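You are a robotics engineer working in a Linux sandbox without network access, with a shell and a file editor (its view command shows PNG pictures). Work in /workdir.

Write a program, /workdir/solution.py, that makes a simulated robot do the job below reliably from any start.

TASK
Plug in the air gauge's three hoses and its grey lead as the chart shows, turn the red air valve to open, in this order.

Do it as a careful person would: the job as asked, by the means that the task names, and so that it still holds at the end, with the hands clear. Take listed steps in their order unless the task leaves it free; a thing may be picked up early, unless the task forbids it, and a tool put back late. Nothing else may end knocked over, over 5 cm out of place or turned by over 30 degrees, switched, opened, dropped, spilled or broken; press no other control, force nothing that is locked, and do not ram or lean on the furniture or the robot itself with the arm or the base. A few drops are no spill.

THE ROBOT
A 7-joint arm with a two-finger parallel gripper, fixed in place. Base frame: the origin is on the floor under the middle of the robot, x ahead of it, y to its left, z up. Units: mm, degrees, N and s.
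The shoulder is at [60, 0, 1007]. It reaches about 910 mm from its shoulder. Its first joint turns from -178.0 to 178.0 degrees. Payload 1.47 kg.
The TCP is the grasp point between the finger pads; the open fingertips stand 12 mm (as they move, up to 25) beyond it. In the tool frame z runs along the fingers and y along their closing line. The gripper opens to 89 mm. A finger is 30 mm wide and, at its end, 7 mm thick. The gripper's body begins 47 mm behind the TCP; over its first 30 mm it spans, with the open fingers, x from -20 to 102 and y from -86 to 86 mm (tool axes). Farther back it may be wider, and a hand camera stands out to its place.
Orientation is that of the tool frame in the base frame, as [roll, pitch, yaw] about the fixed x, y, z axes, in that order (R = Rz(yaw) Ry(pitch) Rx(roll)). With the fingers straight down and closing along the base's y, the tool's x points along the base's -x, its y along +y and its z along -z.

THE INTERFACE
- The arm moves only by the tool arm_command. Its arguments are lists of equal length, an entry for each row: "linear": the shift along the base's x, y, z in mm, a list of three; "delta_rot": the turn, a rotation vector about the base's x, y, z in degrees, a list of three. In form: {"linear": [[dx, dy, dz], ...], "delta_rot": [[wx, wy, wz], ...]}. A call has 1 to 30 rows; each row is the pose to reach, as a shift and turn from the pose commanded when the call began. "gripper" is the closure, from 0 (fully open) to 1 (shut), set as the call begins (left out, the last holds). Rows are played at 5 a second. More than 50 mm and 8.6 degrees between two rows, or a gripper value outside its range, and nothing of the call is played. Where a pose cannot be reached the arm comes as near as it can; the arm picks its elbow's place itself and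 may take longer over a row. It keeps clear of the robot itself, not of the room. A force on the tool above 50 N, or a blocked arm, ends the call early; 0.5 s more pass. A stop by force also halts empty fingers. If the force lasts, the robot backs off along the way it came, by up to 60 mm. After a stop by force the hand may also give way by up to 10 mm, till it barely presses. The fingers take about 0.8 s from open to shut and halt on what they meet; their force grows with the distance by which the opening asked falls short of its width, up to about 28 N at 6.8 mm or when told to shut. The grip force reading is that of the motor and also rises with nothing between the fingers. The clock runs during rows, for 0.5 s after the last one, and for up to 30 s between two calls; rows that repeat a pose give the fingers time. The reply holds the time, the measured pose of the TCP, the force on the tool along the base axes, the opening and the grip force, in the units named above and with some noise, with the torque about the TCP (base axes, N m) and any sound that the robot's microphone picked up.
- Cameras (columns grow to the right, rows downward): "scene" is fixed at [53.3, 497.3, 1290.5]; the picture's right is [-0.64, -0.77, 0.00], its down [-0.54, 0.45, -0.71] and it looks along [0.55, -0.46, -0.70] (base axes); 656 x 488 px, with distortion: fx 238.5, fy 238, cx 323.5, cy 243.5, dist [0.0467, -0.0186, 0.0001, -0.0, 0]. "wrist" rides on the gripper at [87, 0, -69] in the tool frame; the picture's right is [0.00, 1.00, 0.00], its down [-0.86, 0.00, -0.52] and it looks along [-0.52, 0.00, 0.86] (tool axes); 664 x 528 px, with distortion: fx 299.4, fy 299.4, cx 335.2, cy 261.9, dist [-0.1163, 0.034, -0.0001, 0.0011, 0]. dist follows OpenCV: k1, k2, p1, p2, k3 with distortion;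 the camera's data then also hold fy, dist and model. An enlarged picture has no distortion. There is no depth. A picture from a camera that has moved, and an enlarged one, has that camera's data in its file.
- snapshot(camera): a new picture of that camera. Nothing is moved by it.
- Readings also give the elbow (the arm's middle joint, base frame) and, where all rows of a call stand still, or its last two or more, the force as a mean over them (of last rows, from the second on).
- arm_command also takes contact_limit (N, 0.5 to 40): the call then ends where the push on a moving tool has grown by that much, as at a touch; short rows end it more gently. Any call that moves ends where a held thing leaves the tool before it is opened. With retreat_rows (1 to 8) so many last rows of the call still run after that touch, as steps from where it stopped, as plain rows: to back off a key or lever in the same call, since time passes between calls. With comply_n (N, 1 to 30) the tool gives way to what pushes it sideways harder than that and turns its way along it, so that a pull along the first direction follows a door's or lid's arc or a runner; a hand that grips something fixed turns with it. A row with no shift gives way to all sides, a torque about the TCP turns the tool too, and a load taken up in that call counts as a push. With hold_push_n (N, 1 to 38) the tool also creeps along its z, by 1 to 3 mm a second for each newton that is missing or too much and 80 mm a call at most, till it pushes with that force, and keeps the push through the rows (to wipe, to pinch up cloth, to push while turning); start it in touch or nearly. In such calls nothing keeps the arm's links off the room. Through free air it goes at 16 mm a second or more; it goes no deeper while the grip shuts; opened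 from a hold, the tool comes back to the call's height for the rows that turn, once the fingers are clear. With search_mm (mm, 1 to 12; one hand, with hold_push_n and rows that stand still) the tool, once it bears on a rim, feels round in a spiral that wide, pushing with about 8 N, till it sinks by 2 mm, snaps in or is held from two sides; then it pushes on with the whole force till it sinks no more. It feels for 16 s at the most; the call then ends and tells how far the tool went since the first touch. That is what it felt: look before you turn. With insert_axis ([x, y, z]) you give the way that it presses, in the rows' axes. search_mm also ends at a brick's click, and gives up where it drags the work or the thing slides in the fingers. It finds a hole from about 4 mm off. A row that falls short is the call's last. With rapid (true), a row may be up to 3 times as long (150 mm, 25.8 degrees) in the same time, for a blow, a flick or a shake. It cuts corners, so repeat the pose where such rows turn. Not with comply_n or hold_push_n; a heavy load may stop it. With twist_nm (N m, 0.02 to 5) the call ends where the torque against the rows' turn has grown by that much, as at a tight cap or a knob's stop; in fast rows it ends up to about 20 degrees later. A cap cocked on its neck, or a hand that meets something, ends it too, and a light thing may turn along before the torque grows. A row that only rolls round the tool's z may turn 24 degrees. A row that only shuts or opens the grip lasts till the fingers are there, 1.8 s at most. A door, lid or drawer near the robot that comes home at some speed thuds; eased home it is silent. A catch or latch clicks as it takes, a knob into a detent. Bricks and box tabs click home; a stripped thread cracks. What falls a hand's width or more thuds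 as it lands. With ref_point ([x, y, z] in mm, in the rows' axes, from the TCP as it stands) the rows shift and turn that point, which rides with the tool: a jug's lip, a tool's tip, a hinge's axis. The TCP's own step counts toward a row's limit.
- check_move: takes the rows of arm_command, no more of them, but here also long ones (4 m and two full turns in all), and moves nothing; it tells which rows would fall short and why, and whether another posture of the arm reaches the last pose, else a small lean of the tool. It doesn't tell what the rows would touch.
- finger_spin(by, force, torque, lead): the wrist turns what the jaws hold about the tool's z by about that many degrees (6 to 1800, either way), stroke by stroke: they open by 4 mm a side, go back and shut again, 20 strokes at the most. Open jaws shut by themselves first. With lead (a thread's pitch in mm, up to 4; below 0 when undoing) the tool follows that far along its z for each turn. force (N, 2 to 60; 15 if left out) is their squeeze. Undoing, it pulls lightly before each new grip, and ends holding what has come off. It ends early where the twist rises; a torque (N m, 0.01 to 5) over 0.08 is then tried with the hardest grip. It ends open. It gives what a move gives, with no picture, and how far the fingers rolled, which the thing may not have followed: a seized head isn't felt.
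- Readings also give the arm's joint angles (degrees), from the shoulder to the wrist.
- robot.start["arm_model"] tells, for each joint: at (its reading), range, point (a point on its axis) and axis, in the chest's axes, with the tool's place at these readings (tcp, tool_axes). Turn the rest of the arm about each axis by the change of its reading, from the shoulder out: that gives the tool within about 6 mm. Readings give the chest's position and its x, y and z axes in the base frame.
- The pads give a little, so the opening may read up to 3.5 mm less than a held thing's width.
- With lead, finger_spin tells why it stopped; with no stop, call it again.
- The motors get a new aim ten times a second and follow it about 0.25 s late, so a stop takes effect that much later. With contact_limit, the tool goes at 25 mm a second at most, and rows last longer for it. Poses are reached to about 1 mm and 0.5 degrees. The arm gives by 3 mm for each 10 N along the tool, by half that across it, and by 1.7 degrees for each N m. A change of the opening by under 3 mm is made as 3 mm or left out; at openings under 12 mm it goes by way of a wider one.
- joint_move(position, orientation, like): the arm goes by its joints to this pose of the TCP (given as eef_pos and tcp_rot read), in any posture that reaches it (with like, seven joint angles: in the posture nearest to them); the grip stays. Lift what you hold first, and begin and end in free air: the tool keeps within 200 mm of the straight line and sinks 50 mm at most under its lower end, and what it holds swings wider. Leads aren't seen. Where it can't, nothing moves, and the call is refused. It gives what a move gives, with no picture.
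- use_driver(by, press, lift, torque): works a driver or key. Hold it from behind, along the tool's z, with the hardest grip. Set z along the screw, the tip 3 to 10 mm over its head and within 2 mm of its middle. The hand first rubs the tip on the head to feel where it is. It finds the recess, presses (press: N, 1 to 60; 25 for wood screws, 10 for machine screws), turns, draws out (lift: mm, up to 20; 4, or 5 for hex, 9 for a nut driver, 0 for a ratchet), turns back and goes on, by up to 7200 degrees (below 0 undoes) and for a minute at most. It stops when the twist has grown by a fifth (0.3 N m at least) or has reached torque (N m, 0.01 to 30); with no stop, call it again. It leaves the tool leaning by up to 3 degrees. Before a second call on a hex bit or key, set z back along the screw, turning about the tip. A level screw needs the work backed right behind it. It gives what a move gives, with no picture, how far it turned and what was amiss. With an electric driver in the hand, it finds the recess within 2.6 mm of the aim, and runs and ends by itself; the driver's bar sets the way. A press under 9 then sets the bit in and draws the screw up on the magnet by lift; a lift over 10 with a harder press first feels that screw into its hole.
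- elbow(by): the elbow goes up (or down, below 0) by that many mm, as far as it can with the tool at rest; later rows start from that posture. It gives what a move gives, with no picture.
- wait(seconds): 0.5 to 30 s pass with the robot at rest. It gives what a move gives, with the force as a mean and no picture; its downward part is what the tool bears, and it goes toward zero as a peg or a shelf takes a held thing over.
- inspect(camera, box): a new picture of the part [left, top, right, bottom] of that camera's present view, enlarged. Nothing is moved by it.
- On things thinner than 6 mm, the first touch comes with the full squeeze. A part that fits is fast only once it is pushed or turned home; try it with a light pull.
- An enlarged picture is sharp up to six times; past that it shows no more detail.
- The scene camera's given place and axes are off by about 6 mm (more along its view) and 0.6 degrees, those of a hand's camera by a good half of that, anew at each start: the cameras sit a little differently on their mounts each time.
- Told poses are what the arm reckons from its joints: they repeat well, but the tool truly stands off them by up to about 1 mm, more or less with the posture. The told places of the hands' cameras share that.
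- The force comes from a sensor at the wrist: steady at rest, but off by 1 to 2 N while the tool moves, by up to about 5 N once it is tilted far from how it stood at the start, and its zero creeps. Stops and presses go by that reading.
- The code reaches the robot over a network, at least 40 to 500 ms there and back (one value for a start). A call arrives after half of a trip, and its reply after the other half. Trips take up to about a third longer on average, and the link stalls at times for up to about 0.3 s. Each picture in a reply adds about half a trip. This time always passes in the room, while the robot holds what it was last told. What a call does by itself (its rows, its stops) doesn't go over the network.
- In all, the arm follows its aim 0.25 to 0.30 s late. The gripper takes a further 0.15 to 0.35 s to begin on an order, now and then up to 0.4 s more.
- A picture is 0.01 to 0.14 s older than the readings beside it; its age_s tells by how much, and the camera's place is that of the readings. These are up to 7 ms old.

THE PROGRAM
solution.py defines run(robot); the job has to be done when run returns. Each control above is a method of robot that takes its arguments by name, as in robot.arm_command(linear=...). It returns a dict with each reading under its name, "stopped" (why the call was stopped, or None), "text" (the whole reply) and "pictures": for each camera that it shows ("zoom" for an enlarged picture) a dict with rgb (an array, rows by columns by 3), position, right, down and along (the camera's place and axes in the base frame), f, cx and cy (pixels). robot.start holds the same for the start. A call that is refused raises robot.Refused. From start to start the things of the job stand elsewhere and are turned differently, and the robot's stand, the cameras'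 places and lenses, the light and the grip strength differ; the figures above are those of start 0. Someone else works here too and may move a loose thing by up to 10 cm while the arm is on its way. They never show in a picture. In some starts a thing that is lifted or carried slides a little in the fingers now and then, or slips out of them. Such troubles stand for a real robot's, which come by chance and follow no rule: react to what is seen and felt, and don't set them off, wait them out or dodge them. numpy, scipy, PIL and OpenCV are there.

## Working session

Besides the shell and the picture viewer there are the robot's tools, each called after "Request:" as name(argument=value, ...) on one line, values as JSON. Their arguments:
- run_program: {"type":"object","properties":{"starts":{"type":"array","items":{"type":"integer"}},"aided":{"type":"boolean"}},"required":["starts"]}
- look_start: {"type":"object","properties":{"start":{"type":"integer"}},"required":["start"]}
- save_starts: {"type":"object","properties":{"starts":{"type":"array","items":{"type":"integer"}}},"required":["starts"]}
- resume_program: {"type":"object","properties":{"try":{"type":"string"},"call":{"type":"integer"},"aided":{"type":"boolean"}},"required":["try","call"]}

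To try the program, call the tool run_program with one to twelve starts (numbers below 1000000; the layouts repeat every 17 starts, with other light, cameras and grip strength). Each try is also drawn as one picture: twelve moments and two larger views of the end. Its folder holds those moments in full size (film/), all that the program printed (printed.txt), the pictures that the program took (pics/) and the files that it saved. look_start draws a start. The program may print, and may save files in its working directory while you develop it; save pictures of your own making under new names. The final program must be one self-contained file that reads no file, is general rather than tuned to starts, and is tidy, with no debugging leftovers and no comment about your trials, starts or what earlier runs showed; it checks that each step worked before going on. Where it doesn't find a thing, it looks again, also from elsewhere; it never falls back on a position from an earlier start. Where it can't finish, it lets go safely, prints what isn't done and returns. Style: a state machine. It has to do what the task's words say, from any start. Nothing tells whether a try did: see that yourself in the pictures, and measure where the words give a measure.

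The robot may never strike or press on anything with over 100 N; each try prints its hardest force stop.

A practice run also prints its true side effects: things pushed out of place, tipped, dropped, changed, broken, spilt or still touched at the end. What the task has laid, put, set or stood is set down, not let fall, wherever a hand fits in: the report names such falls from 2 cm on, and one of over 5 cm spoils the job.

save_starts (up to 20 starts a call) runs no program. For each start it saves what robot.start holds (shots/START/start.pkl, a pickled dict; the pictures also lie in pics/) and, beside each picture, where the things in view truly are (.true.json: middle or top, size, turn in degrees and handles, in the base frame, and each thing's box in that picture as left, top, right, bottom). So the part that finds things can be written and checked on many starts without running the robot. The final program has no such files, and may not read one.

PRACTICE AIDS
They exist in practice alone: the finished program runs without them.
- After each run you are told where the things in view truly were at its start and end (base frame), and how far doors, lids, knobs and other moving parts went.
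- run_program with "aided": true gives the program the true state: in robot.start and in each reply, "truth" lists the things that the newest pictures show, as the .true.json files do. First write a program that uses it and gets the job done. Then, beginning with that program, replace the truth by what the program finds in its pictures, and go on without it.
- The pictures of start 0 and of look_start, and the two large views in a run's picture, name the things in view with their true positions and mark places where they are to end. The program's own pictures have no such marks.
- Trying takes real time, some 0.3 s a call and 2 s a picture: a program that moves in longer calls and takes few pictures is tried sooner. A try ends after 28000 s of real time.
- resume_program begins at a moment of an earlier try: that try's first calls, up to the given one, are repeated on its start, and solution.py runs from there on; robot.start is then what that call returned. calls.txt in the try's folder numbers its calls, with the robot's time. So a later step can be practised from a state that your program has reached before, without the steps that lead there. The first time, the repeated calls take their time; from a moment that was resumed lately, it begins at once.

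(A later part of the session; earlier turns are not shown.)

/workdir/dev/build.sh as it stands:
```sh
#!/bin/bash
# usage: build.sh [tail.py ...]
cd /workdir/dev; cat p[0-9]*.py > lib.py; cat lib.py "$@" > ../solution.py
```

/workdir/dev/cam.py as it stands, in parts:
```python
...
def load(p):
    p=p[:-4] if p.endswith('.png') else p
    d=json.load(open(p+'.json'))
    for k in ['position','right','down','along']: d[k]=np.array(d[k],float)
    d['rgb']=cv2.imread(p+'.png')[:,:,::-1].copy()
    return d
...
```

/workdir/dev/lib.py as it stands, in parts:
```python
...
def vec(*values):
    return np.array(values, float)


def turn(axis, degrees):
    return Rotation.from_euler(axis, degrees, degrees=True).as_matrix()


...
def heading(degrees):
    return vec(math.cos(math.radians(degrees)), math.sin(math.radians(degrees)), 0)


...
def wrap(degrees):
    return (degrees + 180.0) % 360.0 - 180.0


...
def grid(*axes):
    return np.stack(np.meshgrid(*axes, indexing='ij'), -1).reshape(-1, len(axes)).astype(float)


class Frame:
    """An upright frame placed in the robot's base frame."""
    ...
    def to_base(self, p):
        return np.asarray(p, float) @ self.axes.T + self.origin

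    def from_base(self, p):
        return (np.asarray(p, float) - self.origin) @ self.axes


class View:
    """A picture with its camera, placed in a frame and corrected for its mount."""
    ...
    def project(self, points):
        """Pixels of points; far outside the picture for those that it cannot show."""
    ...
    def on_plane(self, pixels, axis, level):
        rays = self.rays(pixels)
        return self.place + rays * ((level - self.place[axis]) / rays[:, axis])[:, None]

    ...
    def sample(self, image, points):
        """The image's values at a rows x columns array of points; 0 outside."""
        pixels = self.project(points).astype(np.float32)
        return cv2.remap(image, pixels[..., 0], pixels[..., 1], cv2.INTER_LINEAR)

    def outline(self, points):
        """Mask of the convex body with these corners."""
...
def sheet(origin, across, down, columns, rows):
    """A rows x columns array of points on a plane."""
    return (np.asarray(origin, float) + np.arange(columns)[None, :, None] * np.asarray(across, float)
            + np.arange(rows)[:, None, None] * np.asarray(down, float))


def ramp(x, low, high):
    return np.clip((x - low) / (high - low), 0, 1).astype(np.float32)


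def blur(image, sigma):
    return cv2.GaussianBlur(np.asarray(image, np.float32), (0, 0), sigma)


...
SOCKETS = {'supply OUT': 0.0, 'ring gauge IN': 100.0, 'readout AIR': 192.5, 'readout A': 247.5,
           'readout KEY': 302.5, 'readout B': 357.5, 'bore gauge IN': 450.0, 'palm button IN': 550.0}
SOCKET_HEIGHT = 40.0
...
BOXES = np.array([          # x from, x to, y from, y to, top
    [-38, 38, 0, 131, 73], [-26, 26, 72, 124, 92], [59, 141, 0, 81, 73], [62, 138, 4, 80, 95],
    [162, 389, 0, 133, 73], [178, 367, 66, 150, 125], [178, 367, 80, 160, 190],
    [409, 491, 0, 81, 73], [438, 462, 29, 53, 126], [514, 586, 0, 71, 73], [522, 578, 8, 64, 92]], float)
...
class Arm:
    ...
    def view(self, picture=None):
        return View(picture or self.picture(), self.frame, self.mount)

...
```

View /tmp/m.png

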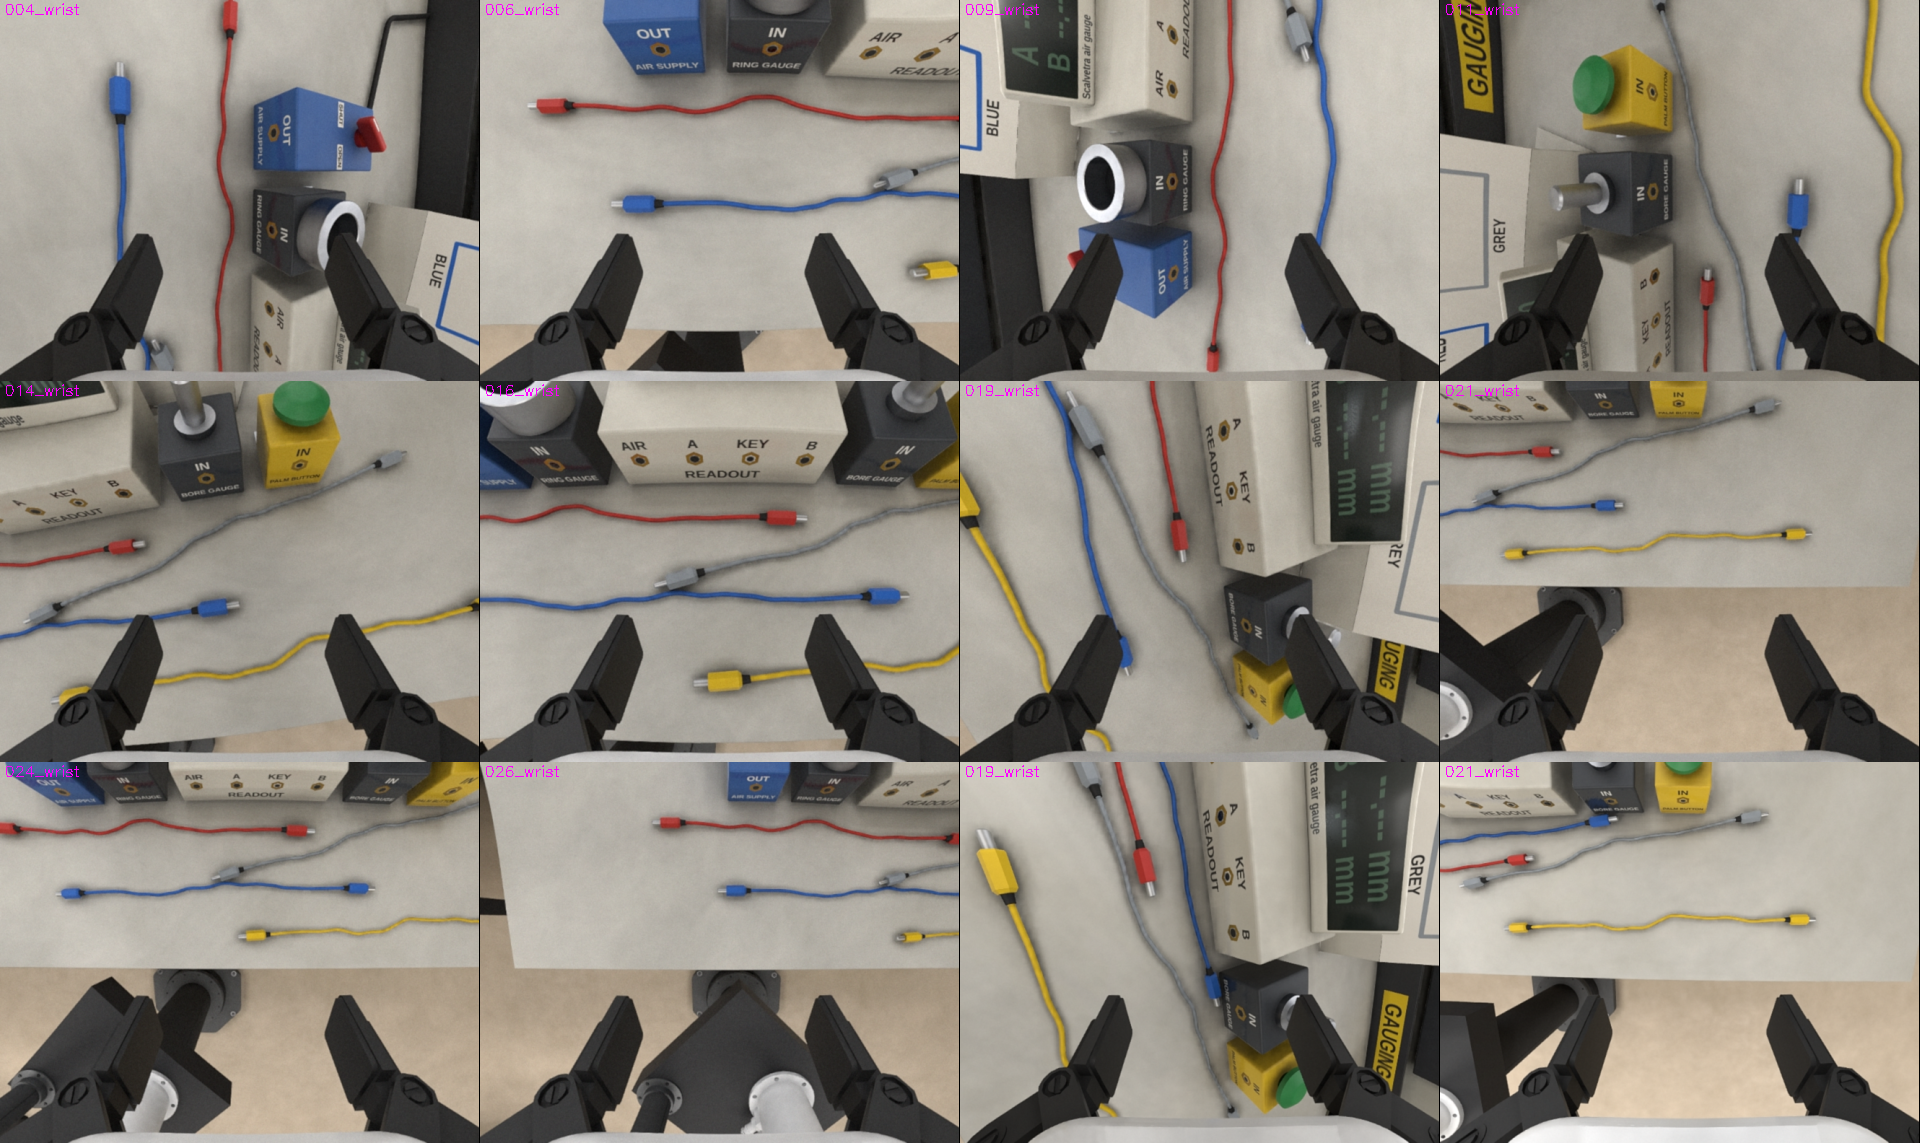

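```bash
cd /workdir; cat > dev/p3_survey.py <<'E'

# ---------------------------------------------------------------- sockets and camera

FINGERS_IN_VIEW = np.array([(-120, 300), (-112, 42), (-160, 42), (-235, 135), (-400, 215), (-400, 300)])


def unhidden(view):
    """The part of a wrist picture that the open hand leaves free."""
    mask = np.ones(view.rgb.shape[:2], np.uint8)
    for side in (1, -1):
        cv2.fillPoly(mask, [np.round(FINGERS_IN_VIEW * (side, 1) + view.centre).astype(np.int32)], 0)
    mask[-32:] = 0
    return mask


def disc_mean(image, inner, outer):
    span = np.arange(-math.ceil(outer), math.ceil(outer) + 1)
    radius = np.hypot(*np.meshgrid(span, span))
    kernel = ramp(outer - radius, -0.5, 0.5) * (ramp(radius - inner, -0.5, 0.5) if inner else 1)
    return cv2.filter2D(image, -1, kernel / kernel.sum(), borderType=cv2.BORDER_REPLICATE)


def peak(score):
    """Column and row of the maximum to a fraction of a cell; None on the rim."""
    row, column = np.unravel_index(np.argmax(score), score.shape)
    if not (0 < row < score.shape[0] - 1 and 0 < column < score.shape[1] - 1):
        return None
    offsets = [(after - before) / (2 * (2 * top - before - after) + 1e-9)
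               for before, top, after in (score[row, column - 1:column + 2], score[row - 1:row + 2, column])]
    return vec(column, row) + offsets


def spot_sockets(view, slack):
    """Pixels of the sockets, dark holes in brass nuts, that lie within slack of their places."""
    cell, left, high = 0.5, -60.0, 90.0
    face = sheet((left, 0, high), (cell, 0, 0), (0, 0, -cell), 1340, 200)
    free = cv2.erode(view.sample(unhidden(view), face), np.ones((37, 37), np.uint8)) > 0
    red, _, blue = np.moveaxis(view.sample(view.rgb.astype(np.float32), face) + 8, -1, 0)
    nut = disc_mean(red, 5.2 / cell, 7.6 / cell)
    hole = (nut - disc_mean(red, 0, 3.6 / cell)) / nut
    brass = disc_mean((red - blue) / (red + blue), 5.2 / cell, 7.6 / cell)
    score = np.clip(hole, 0, 1) * ramp(brass, 0.1, 0.3) * free

    def window(x, shift, half):
        column, row = np.round(vec(x - left, high - SOCKET_HEIGHT) / cell + shift).astype(int)
        return slice(row - half, row + half + 1), slice(column - half, column + half + 1)

    half = round(slack / cell)
    joint = sum(ndimage.maximum_filter(score, 7)[window(x, 0, half)] for x in SOCKETS.values())
    shift = np.array(np.unravel_index(np.argmax(blur(joint, 2)), joint.shape)[::-1]) - half
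    found = {}
    for name, x in SOCKETS.items():
        rows, columns = window(x, shift, 14)
        sight = view.place - vec(x, 0, SOCKET_HEIGHT)
        at = peak(score[rows, columns])
        if at is not None and score[rows, columns].max() > 0.22 and -sight[1] > 0.4 * np.linalg.norm(sight):
            column, row = at + (columns.start, rows.start)
            if free[int(row) - 2:int(row) + 3, int(column) - 2:int(column) + 3].all():
                found[name] = view.project(vec(left + column * cell, 0, high - row * cell))
    return found


def fit_bench(pictures, frame, mount, slack, top=None):
    """Bench frame and camera mount that put the sockets where all pictures show them.
    Also gives the number of sightings that agree within 2 pixels."""
    seen = [(picture, spot_sockets(View(picture, frame, mount), slack)) for picture in pictures]
    seen = [(picture, np.array([(SOCKETS[name], 0, SOCKET_HEIGHT) for name in found]), np.array(list(found.values())))
            for picture, found in seen if found]
    if len(seen) < 3:
        return frame, mount, 0

    def offsets(guess):
        return np.vstack([View(picture, Frame(guess[:3], guess[3]), guess[4:]).project(places) - pixels
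                          for picture, places, pixels in seen])

    def misfit(guess):
        touch = [] if top is None else [(guess[2] - top) / 0.4]
        return np.r_[offsets(guess).ravel(), guess[4:7] / 5, guess[7:] / 0.6, touch]

    best = least_squares(misfit, np.r_[frame.origin, frame.yaw, mount], loss='soft_l1').x
    return Frame(best[:3], best[3]), best[4:], int((np.linalg.norm(offsets(best), axis=1) < 2).sum())
E
dev/build.sh; cat > dev/t_sock.py <<'E'
import sys; sys.path.insert(0,'/workdir/dev')
from lib import *
import pickle,json,time,glob
F=json.load(open('/workdir/dev/frames.json'))
ims=[]
for d in sys.argv[1:]:
    i=int(d.rstrip('/').split('start')[1]); D=pickle.load(open(d+'/data.pkl','rb'))
    h,o=F[str(i%17)]; T=Frame([*o,740],h-90)
    pics=[p for k,p,*_ in D['pics'] if k=='survey']
    f,m=Frame(*D['frame']),np.zeros(6)
    for slack in (30,6,4):
        t=time.time(); f,m,n=fit_bench(pics,f,m,slack)
        print(i,n,np.round(T.from_base(f.to_base([[0,0,0],[550,0,0]]))-[[0,0,0],[550,0,0]],1).tolist(),np.round(m,2),round(time.time()-t,1))
    for p in pics:
        v=View(p,f,m); S=spot_sockets(v,4)
        print('   ',[(k[-5:],np.round((v.on_plane(px,1,0)[0]-[SOCKETS[k],0,40])[[0,2]],1).tolist()) for k,px in S.items()])
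        if len(ims)<14: ims.append((v.sample(v.rgb*unhidden(v)[...,None],sheet((-40,0,72),(.4,0,0),(0,0,-.4),1580,150)))[...,::-1])
cv2.imwrite('/tmp/m.png',np.vstack(ims[:8]))
E
python3 dev/t_sock.py runs/011_start*
```

```text
3 17 [[1.8, 0.5, -0.2], [1.8, -1.3, -0.2]] [-0.74 -2.7  -4.61  0.27 -0.04  0.  ] 0.5
3 32 [[1.7, 0.2, 0.1], [1.7, -1.0, 0.1]] [-0.76 -2.54 -4.98  0.27 -0.05  0.04] 0.4
3 32 [[1.7, 0.2, 0.1], [1.7, -0.9, 0.1]] [-0.78 -2.55 -4.97  0.26 -0.05  0.04] 0.4
    [('y OUT', [-0.1, -0.0]), ('ge IN', [-0.1, -0.1]), ('t AIR', [0.0, -0.3]), ('out A', [-0.0, -0.1])]
    [('y OUT', [0.5, 0.1]), ('ge IN', [0.4, 0.1]), ('t AIR', [0.4, -0.3]), ('out A', [0.3, 0.1])]
    [('y OUT', [0.1, -0.0]), ('ge IN', [0.0, -0.0]), ('t AIR', [0.1, -0.3]), ('out A', [0.0, -0.2])]
    [('t KEY', [0.1, 0.4]), ('out B', [0.2, 0.5]), ('ge IN', [0.2, 0.6]), ('on IN', [0.1, 0.0])]
    [('out A', [-0.7, -0.4]), ('t KEY', [-0.4, -0.5]), ('out B', [-0.4, -0.4]), ('ge IN', [-0.2, -0.2]), ('on IN', [-0.3, -0.5])]
    [('ge IN', [0.4, 0.3]), ('t AIR', [0.1, 0.1]), ('out A', [0.0, 0.2]), ('t KEY', [-0.0, -0.1]), ('out B', [-0.2, 0.2]), ('ge IN', [-0.6, 0.3])]
    [('out A', [0.1, 0.1]), ('t KEY', [0.1, -0.2]), ('out B', [-0.2, 0.3]), ('ge IN', [-0.4, 0.5]), ('on IN', [0.1, -0.0])]
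6 23 [[0.3, -1.5, -0.3], [0.3, -1.3, -0.3]] [-3.93 -1.86 -1.86  0.17 -0.13  0.26] 0.5
6 29 [[0.2, -1.4, -0.4], [0.2, -1.5, -0.4]] [-3.97 -1.89 -1.84  0.16 -0.12  0.26] 0.4
6 29 [[0.2, -1.4, -0.4], [0.2, -1.5, -0.4]] [-3.94 -1.89 -1.83  0.16 -0.13  0.26] 0.4
    [('y OUT', [0.0, 0.1]), ('ge IN', [0.1, 0.0]), ('t AIR', [-0.1, -0.1])]
    [('y OUT', [0.1, -0.2]), ('ge IN', [0.2, -0.1]), ('t AIR', [0.2, 0.2])]
    [('y OUT', [0.2, 0.1]), ('ge IN', [0.3, -0.0]), ('t AIR', [0.1, 0.0]), ('out A', [-0.1, -0.1])]
    [('t KEY', [-0.3, -0.0]), ('out B', [-0.0, 0.0]), ('ge IN', [0.1, 0.1]), ('on IN', [0.1, -0.5])]
    [('t KEY', [-0.4, -0.2]), ('out B', [-0.1, 0.1]), ('ge IN', [-0.1, 0.3]), ('on IN', [0.1, -0.4])]
    [('ge IN', [0.0, -0.0]), ('t AIR', [-0.1, 0.1]), ('out A', [-0.1, -0.2]), ('t KEY', [-0.2, -0.1]), ('out B', [-0.2, 0.2]), ('ge IN', [-0.4, 0.4])]
    [('out A', [0.2, 0.0]), ('t KEY', [0.0, -0.3]), ('out B', [-0.0, 0.2]), ('ge IN', [-0.4, 0.4]), ('on IN', [0.4, -0.4])]
7 30 [[-1.6, -2.5, 0.4], [-1.6, -1.1, 0.4]] [-1.57 -0.32  3.43  0.21  0.27 -0.08] 0.4
7 31 [[-1.6, -2.6, 0.4], [-1.6, -1.1, 0.4]] [-1.59 -0.34  3.35  0.21  0.27 -0.08] 0.4
7 31 [[-1.6, -2.6, 0.4], [-1.6, -1.1, 0.4]] [-1.59 -0.36  3.35  0.2   0.27 -0.08] 0.4
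    [('y OUT', [0.4, -0.3]), ('ge IN', [0.4, -0.6]), ('t AIR', [0.4, -0.5])]
    [('y OUT', [-0.1, -0.0]), ('ge IN', [-0.3, -0.0]), ('t AIR', [-0.3, 0.0]), ('out A', [-0.3, 0.2])]
    [('y OUT', [0.3, 0.0]), ('ge IN', [0.1, -0.3]), ('t AIR', [0.0, -0.6]), ('out A', [0.2, -0.6])]
    [('t KEY', [0.1, -0.1]), ('out B', [-0.1, -0.4]), ('ge IN', [0.1, -0.2]), ('on IN', [0.3, -0.9])]
    [('out A', [0.3, 0.1]), ('t KEY', [0.0, -0.1]), ('out B', [-0.1, -0.2]), ('ge IN', [0.1, 0.2]), ('on IN', [0.4, -0.3])]
    [('ge IN', [-0.2, 0.5]), ('t AIR', [-0.4, 0.2]), ('out A', [-0.4, 0.3]), ('t KEY', [-0.3, 0.3]), ('out B', [-0.3, 0.3]), ('ge IN', [-0.4, 0.4])]
    [('out A', [0.2, 0.5]), ('t KEY', [0.2, 0.2]), ('out B', [0.2, 0.5]), ('ge IN', [0.1, 0.7]), ('on IN', [0.8, -0.2])]
8 9 [[-1.1, 0.1, -1.4], [-1.1, -0.2, -1.4]] [-1.92 -1.1  -1.31  0.07 -0.12 -0.14] 0.4
8 28 [[-1.1, -0.1, -1.2], [-1.1, -0.6, -1.2]] [-2.07 -0.94 -1.93  0.06 -0.08 -0.18] 0.4
8 28 [[-1.1, -0.1, -1.2], [-1.1, -0.6, -1.2]] [-2.07 -0.97 -1.88  0.06 -0.08 -0.18] 0.4
    [('y OUT', [-0.0, 0.2]), ('ge IN', [-0.0, 0.3]), ('t AIR', [-0.2, 0.4])]
    [('y OUT', [0.1, -0.3]), ('ge IN', [0.3, -0.1]), ('t AIR', [0.2, 0.2])]
    [('y OUT', [0.1, 0.1]), ('ge IN', [0.0, -0.0]), ('t AIR', [-0.0, 0.1]), ('out A', [-0.1, 0.1])]
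    [('t KEY', [0.0, 0.1]), ('out B', [0.3, 0.4]), ('ge IN', [0.1, 0.3]), ('on IN', [0.1, -0.4])]
    [('t KEY', [-0.0, 0.0]), ('out B', [0.2, 0.1]), ('ge IN', [0.2, 0.2]), ('on IN', [0.2, -0.1])]
    [('ge IN', [-0.1, -0.1]), ('t AIR', [-0.2, -0.2]), ('out A', [-0.1, -0.2]), ('t KEY', [-0.2, -0.3]), ('out B', [-0.1, -0.1]), ('ge IN', [-0.3, 0.1])]
    [('out A', [-0.1, -0.1]), ('t KEY', [-0.1, -0.4]), ('out B', [-0.1, -0.0]), ('ge IN', [-0.1, -0.1])]
```

View /tmp/m.png

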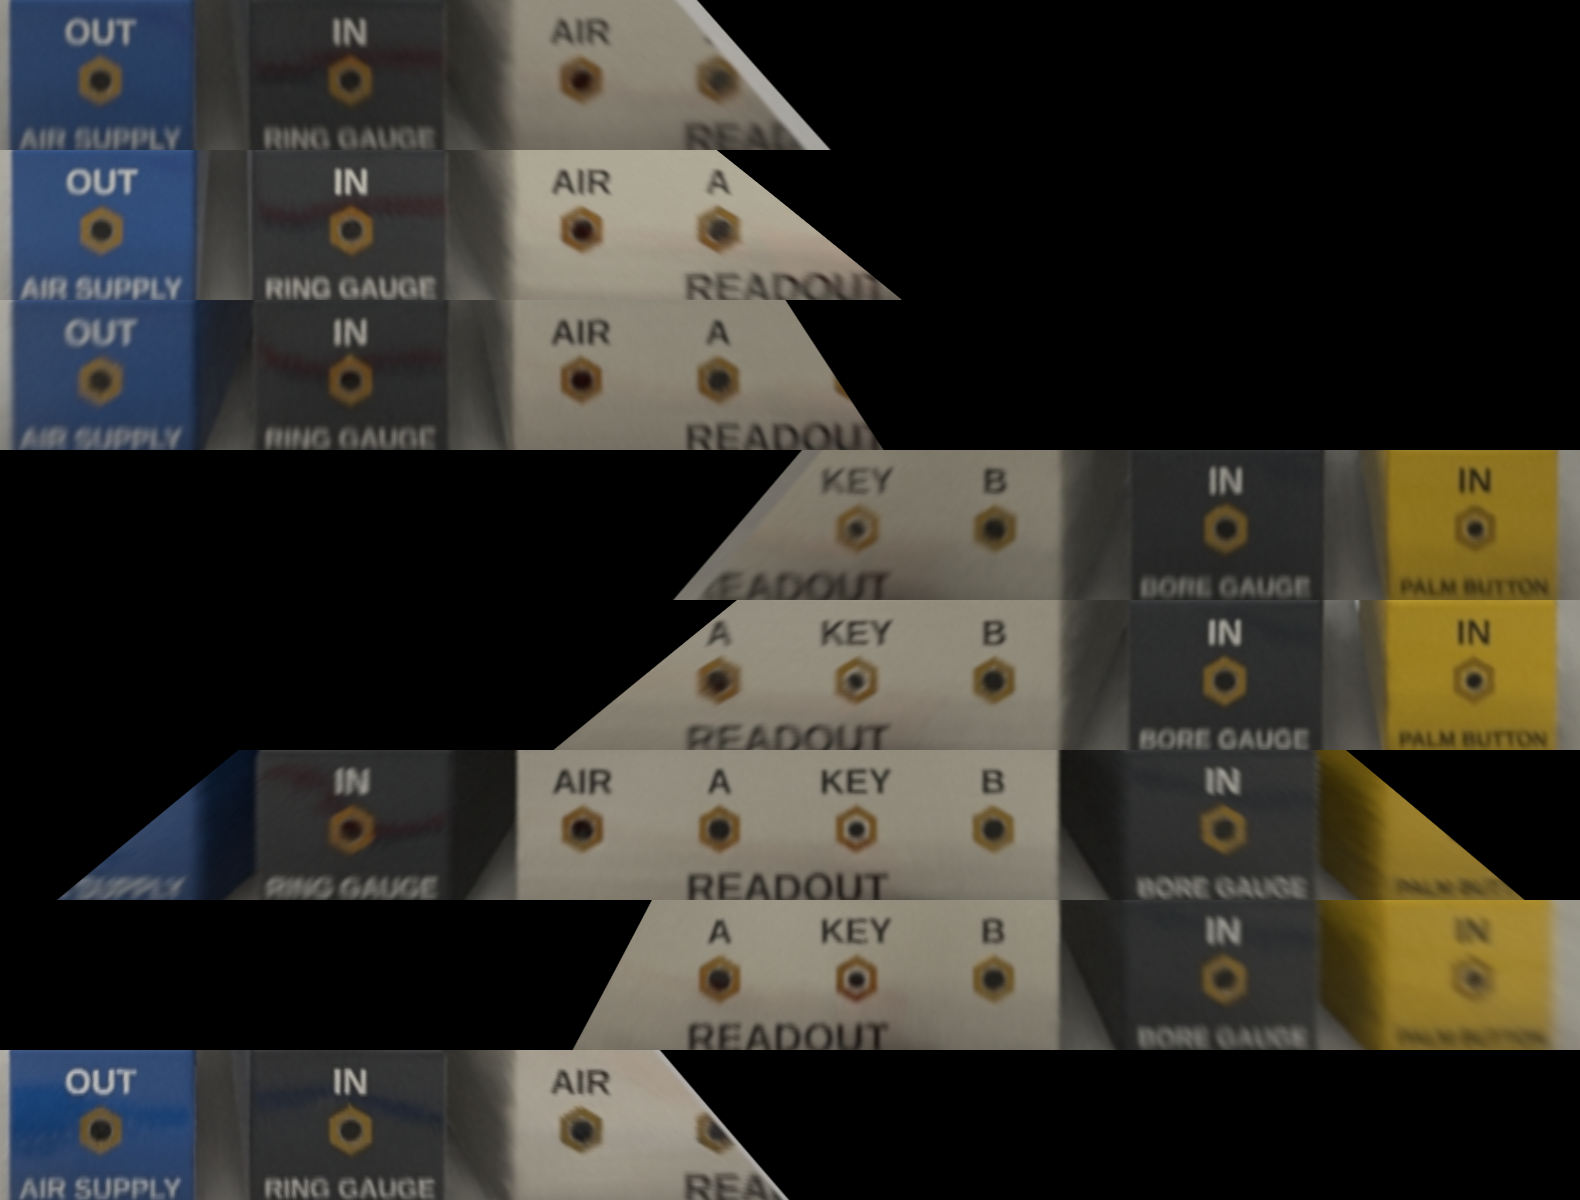

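```bash
cd /workdir
cat > dev/t_col.py <<'E'
import sys; sys.path.insert(0,'/workdir/dev')
from lib import *
import pickle,json,time,glob
ims=[]
for d in sys.argv[1:]:
    D=pickle.load(open(d+'/data.pkl','rb'))
    pics=[p for k,p,*_ in D['pics'] if k=='survey']
    f,m=Frame(*D['frame']),np.zeros(6)
    for slack in (30,6): f,m,n=fit_bench(pics,f,m,slack)
    p=[p for k,p,*_ in D['pics'] if k=='over'][0]
    v=View(p,f,m); im=v.sample(v.rgb.astype(np.float32),sheet((180,10,8),(1,0,0),(0,-1,0),640,260))+4
    L=np.log(im); L-=np.median(L.reshape(-1,3),0)
    cool=L[...,2]-L[...,0]; lum=L.mean(2)
    g=lambda x,a,b: np.repeat((ramp(x,a,b)*255).astype(np.uint8)[...,None],3,2)
    ims.append(np.hstack([np.clip(im,0,255).astype(np.uint8)[...,::-1],g(cool,-0.1,0.3),g(lum,-1.5,0.3)]))
cv2.imwrite('/tmp/m.png',np.vstack(ims))
E
python3 dev/t_col.py runs/011_start*
```

```text
(no output)
```

View /tmp/m.png

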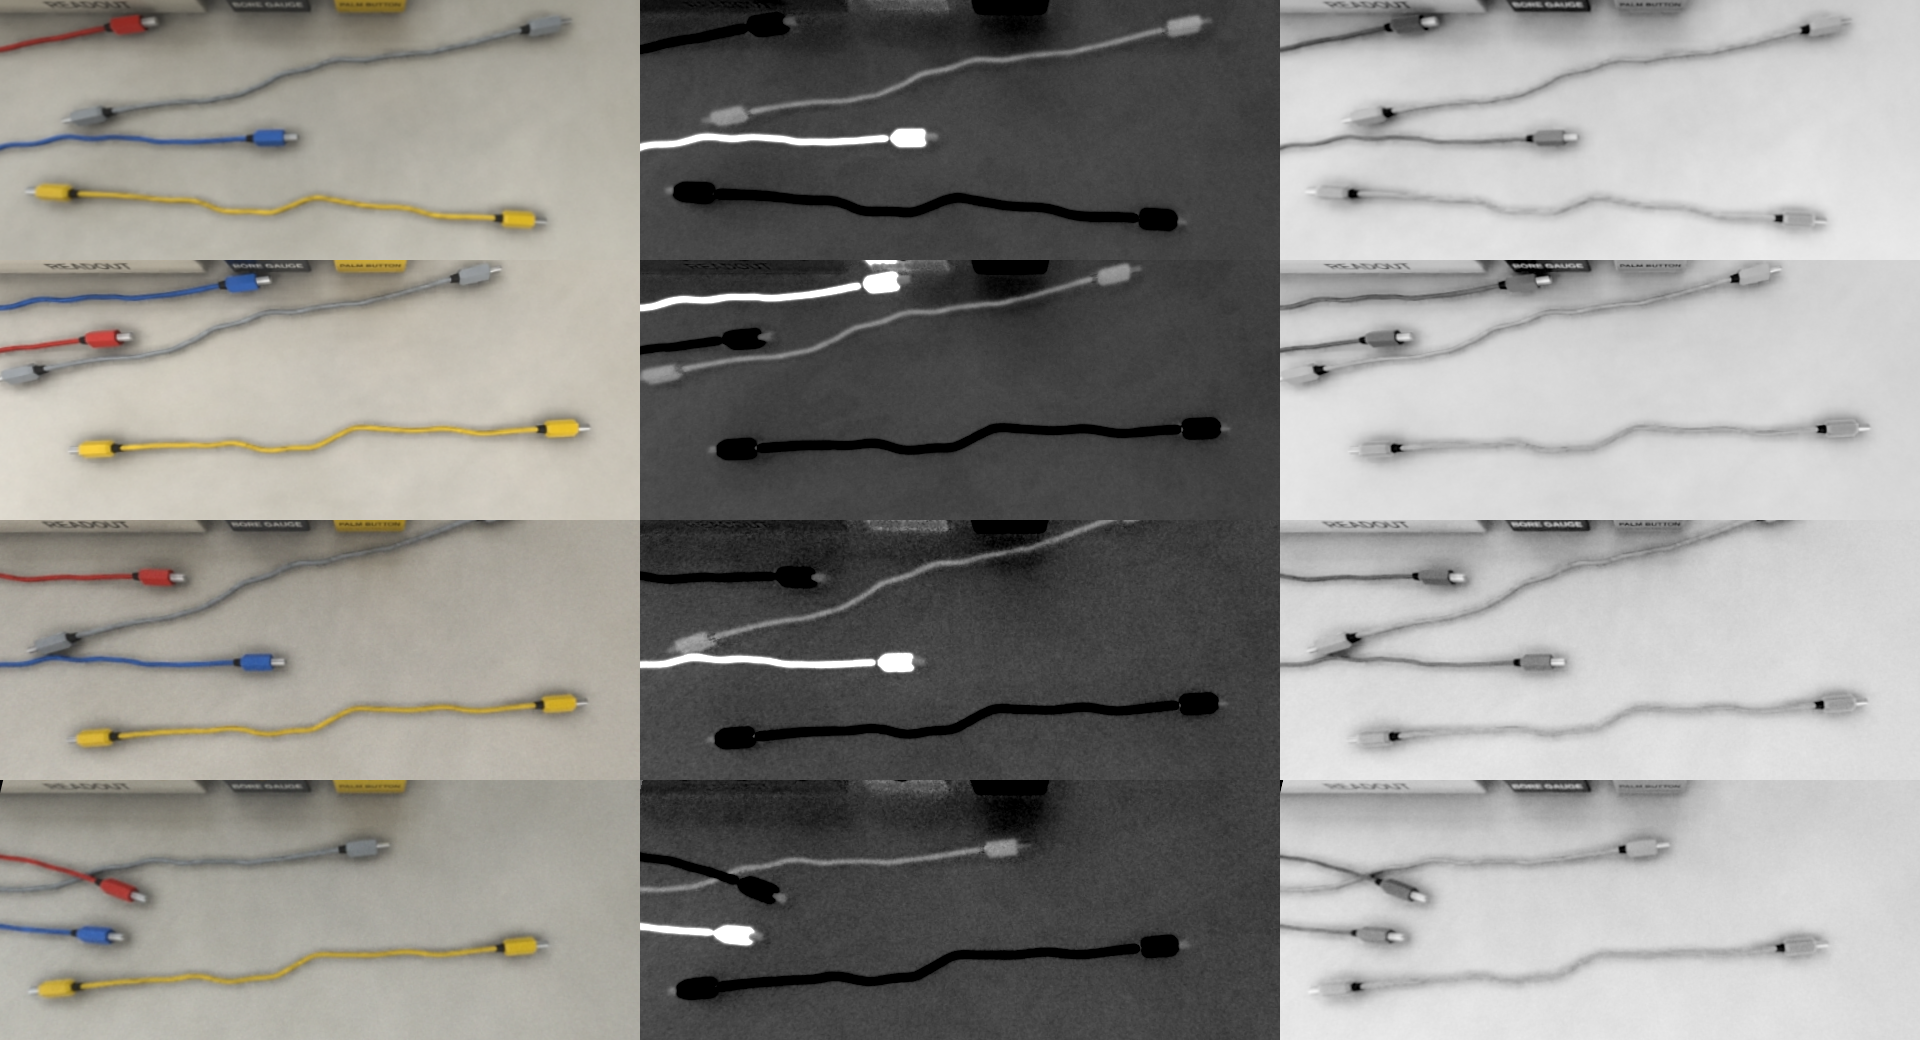

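```bash
cd /workdir; cat > dev/p4_plugs.py <<'E'

# ---------------------------------------------------------------- plugs and cords

COLOURS = ('blue', 'red', 'yellow', 'grey')
PLUG_AXIS = 7.35        # height of a lying plug's axis
PLUG_WIDTH = 16.4       # as the gripper reads it
PIN_TIP, BODY_FRONT, BODY_BACK, BOOT_BACK = 26.0, 12.0, -16.0, -26.0    # from the plug's middle
CORD_LENGTH = 420.0
CORD_STEP = 6.0


class Plug:
    """A loose plug: its middle, the way that its pin points and the run of its cord."""

    def __init__(self, colour, place, yaw, score):
        self.colour, self.place, self.yaw, self.score = colour, vec(*place[:2], PLUG_AXIS), yaw, score
        self.cord = np.zeros((0, 3))

    def at(self, along):
        return self.place + along * heading(self.yaw)


def tint(view, points):
    """Logarithm of the colour at the points."""
    return np.log(view.sample(view.rgb.astype(np.float32), points) + 5)


def cord_paints(shade):
    """How well each cell fits each cord's colour and the plugs' black boots, given
    the logarithm of its colour over that of the bare bench."""
    red, green, blue = np.moveaxis(shade, -1, 0)
    cool, light = blue - red, shade.mean(-1)
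    paints = {'blue': ramp(cool, 0.35, 0.8),
              'red': ramp(red - green, 0.3, 0.75),
              'yellow': ramp(green - blue, 0.3, 0.8) * (1 - ramp(red - green, 0.35, 0.6)),
              'boot': ramp(-shade.max(-1), 0.55, 1.0)}
    near_blue = cv2.dilate(ramp(cool, 0.3, 0.45), np.ones((5, 5), np.uint8))
    paints['grey'] = ramp(cool, 0.04, 0.11) * (1 - near_blue) * (1 - paints['boot']) * (1 - ramp(light, 0.0, 0.15))
    return paints


def body_corners(place, yaw, back=BODY_BACK, front=BODY_FRONT, radius=8.5):
    ring = np.radians(np.arange(0, 360, 60))
    corners = [(along, radius * math.cos(a), radius * math.sin(a)) for along in (back, front) for a in ring]
    return place + np.array(corners) @ turn('z', yaw).T


def seat(socket):
    """Middle of a plug that is home in this socket."""
    return vec(SOCKETS[socket], -BODY_FRONT, SOCKET_HEIGHT)


class BenchMap:
    """The bench top from above, pieced together from the nearest of some views."""

    def __init__(self, views, low, high, cell, plugged=()):
        self.low, self.cell = np.array(low, float), cell
        columns, rows = np.ceil((np.array(high) - self.low) / cell).astype(int)
        plane = sheet((*low, PLUG_AXIS), (cell, 0, 0), (0, cell, 0), columns, rows)
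        shade, nearest = np.zeros((rows, columns, 3), np.float32), np.full((rows, columns), np.inf)
        for view in views:
            free = unhidden(view)
            for x0, x1, y0, y1, top in BOXES:
                free[view.outline(grid((x0, x1), (y0, y1), (PLUG_AXIS, top)))] = 0
            for socket in plugged:
                free[view.outline(body_corners(seat(socket), 90, BOOT_BACK, radius=12))] = 0
            shown = view.sample(free, plane) > 0
            distance = np.where(shown, np.linalg.norm(plane - view.place, axis=-1), np.inf)
            if shown.any():
                own = tint(view, plane)
                own -= np.median(own[distance <= np.percentile(distance[shown], 40)], axis=0)
                better = distance < nearest
                shade[better], nearest[better] = own[better], distance[better]
        self.shown = np.isfinite(nearest)
        coarse = np.clip(cv2.resize(shade, None, fx=cell / 3, fy=cell / 3, interpolation=cv2.INTER_AREA), -0.5, 0.3)
        ground = cv2.medianBlur(np.uint8((coarse - coarse.mean(2, keepdims=True)) * 200 + 128.5), 21)
        ground = cv2.resize((ground.astype(np.float32) - 128) / 200, (columns, rows))
        self.shade = blur((shade - ground) * self.shown[..., None], 0.6 / cell)
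        self.paints = {name: paint * self.shown for name, paint in cord_paints(self.shade).items()}

    def read(self, image, points):
        cells = (np.asarray(points)[..., :2] - self.low) / self.cell
        return ndimage.map_coordinates(image, [cells[..., 1], cells[..., 0]], order=1)

    def likeness(self, colour, poses):
        """How much each of the poses (x, y, yaw) looks like a plug of this colour."""
        cos, sin = np.cos(np.radians(poses[:, 2:])), np.sin(np.radians(poses[:, 2:]))

        def mean(paint, along, across):
            a, b = grid(along, across).T
            points = np.stack([poses[:, :1] + a * cos - b * sin, poses[:, 1:2] + a * sin + b * cos], -1)
            return self.read(self.paints[paint], points).mean(1)

        body = np.linspace(-12, 10, 7)
        return (0.55 * mean(colour, body, (-7, -3.5, 0, 3.5, 7)) + 0.35 * mean('boot', (-23, -21, -19), (-2, 0, 2))
                + 0.1 * mean(colour, (-34, -30), (-1, 1)) - 0.25 * mean(colour, body, (-10.5, 10.5))
                - 0.15 * mean(colour, (14.5, 18), (-7, 7)) - 0.1 * mean(colour, (-22, -19), (-8, 8)))

    def plugs(self, colour):
        """What looks like a plug of this colour, the likeliest first."""
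        blobs = disc_mean(self.paints[colour], 0, 8 / self.cell)
        found = []
        for _ in range(5):
            row, column = np.unravel_index(np.argmax(blobs), blobs.shape)
            if blobs[row, column] < 0.4:
                break
            cv2.circle(blobs, (int(column), int(row)), round(20 / self.cell), 0, -1)
            pose = vec(*(self.low + self.cell * vec(column, row)), 0)
            for shifts, turns in ((np.arange(-12, 13, 3), np.arange(-180, 180, 12)),
                                  (np.arange(-3, 3.1, 1), np.arange(-12, 13, 3)),
                                  (np.arange(-1, 1.1, 0.33), np.arange(-4, 4.1, 1))):
                poses = pose + grid(shifts, shifts, turns)
                scores = self.likeness(colour, poses)
                pose = poses[scores > scores.max() - 0.004].mean(0) if len(turns) < 20 else poses[np.argmax(scores)]
            found.append(Plug(colour, pose[:2], wrap(pose[2]), scores.max()))
        distinct = []
        for plug in sorted(found, key=lambda p: -p.score):
            if plug.score > 0.45 and all(np.linalg.norm(plug.place - p.place) > 14 for p in distinct):
                plug.cord = self.trace(plug)
                distinct.append(plug)
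        return distinct

    def trace(self, plug):
        """Points along a plug's cord, as far as it can be followed."""
        paint = blur(self.paints[plug.colour], 1.5 / self.cell)
        paths, ways, totals = plug.at(BOOT_BACK)[None, None, :2], vec(plug.yaw + 180), vec(0)
        best, best_total = paths[0], 0.0
        bends = vec(-24, -12, -5, 0, 5, 12, 24)
        for _ in range(round(CORD_LENGTH / CORD_STEP) - 1):
            new_ways = (ways[:, None] + bends).ravel()
            parents = np.repeat(np.arange(len(ways)), len(bends))
            ends = paths[parents, -1] + CORD_STEP * np.c_[np.cos(np.radians(new_ways)), np.sin(np.radians(new_ways))]
            gains = self.read(paint, ends) - 0.3 - np.tile((bends / 40) ** 2, len(ways))
            order = np.argsort(-(totals[parents] + gains))
            _, first = np.unique(np.round(np.c_[ends / 1.5, new_ways / 10][order]), axis=0, return_index=True)
            keep = order[np.sort(first)[:80]]
            paths = np.concatenate([paths[parents[keep]], ends[keep, None]], 1)
            ways, totals = new_ways[keep], totals[parents[keep]] + gains[keep]
            if totals[0] > best_total:
                best, best_total = paths[0], totals[0]
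            elif totals[0] < best_total - 3:
                break
        return np.c_[best, np.full(len(best), 2.5)]
E
dev/build.sh; cat > dev/dbg.py <<'E'

def draw_map(M, plugs=(), scale=1.0):
    im=np.clip(np.exp(M.shade)*170,0,255).astype(np.uint8)[...,::-1].copy(); im[~M.shown]=60
    k=M.cell*scale; im=cv2.resize(im,None,fx=k,fy=k,interpolation=cv2.INTER_LINEAR)
    px=lambda p: tuple(int(round(v)) for v in ((np.array(p[:2])-M.low)/M.cell+0.5)*k-0.5)
    for p in plugs:
        n=heading(p.yaw+90)*10
        cv2.polylines(im,[np.array([px(p.at(12)+n),px(p.at(26)),px(p.at(12)-n),px(p.at(-16)-n),px(p.at(-16)+n)])],True,(255,0,255),1)
        for c in p.cord[::2]: cv2.circle(im,px(c),1,(0,0,0),-1)
    im=im[::-1].copy()
    for p in plugs:
        x,y=px(p.place); cv2.putText(im,'%s%.2f'%(p.colour[0],p.score),(x-15,im.shape[0]-y-14),0,0.4,(120,0,120),1)
    return im
E
cat > dev/t_plug.py <<'E'
import sys; sys.path.insert(0,'/workdir/dev')
from lib import *
exec(open('/workdir/dev/dbg.py').read())
import pickle,json,time,glob
ims=[]
for d in sys.argv[1:]:
    D=pickle.load(open(d+'/data.pkl','rb'))
    pics=[p for k,p,*_ in D['pics'] if k=='survey']
    f,m=Frame(*D['frame']),np.zeros(6)
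    for slack in (30,6): f,m,n=fit_bench(pics,f,m,slack)
    V=[View(p,f,m) for k,p,*_ in D['pics'] if k=='over']
    tr=[t for k,p,T,_ in D['pics'] for t in T if 'plug' in t['name']]
    t=time.time(); M=BenchMap(V,(-380,-310),(920,130),1.25); t1=time.time()
    P=[p for c in COLOURS for p in M.plugs(c)]; print(d,t1-t,time.time()-t1)
    for p in P:
        e=min((f.from_base(t['centre'])-p.place for t in tr if p.colour in t['name']),key=np.linalg.norm)
        print('  ',p.colour,np.round(p.place[:2]),round(p.yaw),round(p.score,2),len(p.cord),np.round(e@turn('z',p.yaw),1))
    ims.append(draw_map(M,P,0.75))
while len(ims)%2: ims.append(ims[0]*0)
cv2.imwrite('/tmp/m.png',np.vstack([np.hstack(ims[i:i+2]) for i in range(0,len(ims),2)]))
E
python3 dev/t_plug.py runs/011_start*
```

```text
runs/011_start3 0.21497774124145508 0.3171193599700928
   blue [ -14. -141.] -178 0.93 70 [ 2.7  1.1 -0.5]
   blue [ 450. -127.] 2 0.87 70 [ 0.4  0.1 -0.5]
   red [310. -14.] 9 0.97 70 [-1.3 -0.5 -0.5]
   red [-152.  -77.] -172 0.95 70 [ 1.9  0.8 -0.5]
   yellow [ 233. -182.] 177 0.92 70 [ 1.8  0.9 -0.5]
   yellow [ 700. -209.] -3 0.91 70 [-0.7 -0.4 -0.5]
   grey [727. -14.] 11 0.93 70 [-2.5  0.7 -0.5]
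   grey [ 268. -105.] -169 0.93 70 [ 2.6  0.6 -0.5]
runs/011_start6 0.19840407371520996 0.3382887840270996
   blue [-41. -34.] 179 0.96 70 [ 1.  -1.4  0. ]
   blue [423. -12.] 6 0.93 70 [2.  0.4 0. ]
   red [285. -68.] 4 0.97 70 [1.1 1.  0. ]
   red [-181. -103.] -175 0.95 70 [ 0.3 -1.6  0. ]
   yellow [ 743. -158.] 2 0.96 70 [-1.3  0.3  0. ]
   yellow [ 276. -178.] -177 0.96 70 [ 2.4 -0.6  0. ]
   grey [656.  -3.] 12 0.95 70 [-0.1 -0.4  0. ]
   grey [ 199. -103.] -167 0.9 70 [ 1.  -0.7  0. ]
runs/011_start7 0.18732261657714844 0.34250307083129883
   blue [ -26. -136.] -179 0.95 70 [ 0.7 -1.8 -0.8]
   blue [ 437. -132.] 0 0.92 70 [ 4.4  0.3 -0.8]
   red [340. -47.] -2 0.97 70 [ 1.8  1.1 -0.8]
   red [-127.  -32.] 178 0.96 70 [-1.  -1.7 -0.8]
   yellow [ 741. -173.] 4 0.95 70 [ 1.  -1.2 -0.8]
   yellow [ 275. -207.] -176 0.94 70 [-0.1 -0.4 -0.8]
   grey [681.  21.] 17 0.96 70 [ 1.  -1.8 -0.8]
   grey [ 233. -113.] -163 0.92 70 [-1.  -0.3 -0.8]
runs/011_start8 0.2032928466796875 0.3587493896484375
   blue [ 278. -145.] -5 0.94 70 [1.7 0.2 0.9]
   blue [-187. -103.] 175 0.93 70 [-0.4 -0.1  0.9]
   red [ 301. -100.] -21 0.96 70 [2.5 0.3 1.9]
   red [-153.    9.] 168 0.94 70 [-0.8 -0.7  0.9]
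   yellow [ 701. -156.] 5 0.94 70 [2.  0.4 0.9]
   yellow [ 237. -198.] -174 0.94 70 [-0.2  0.6  0.9]
   grey [543. -57.] 5 0.92 69 [2.4 0.7 0.9]
   grey [  82. -105.] -174 0.88 70 [ 1.7 -0.2  0.9]
   grey [ 178. -298.] -142 0.5 1 [ -41.  -212.8    0.9]
   grey [ 205. -297.] -68 0.49 1 [-225.5  -42.     0.9]
```

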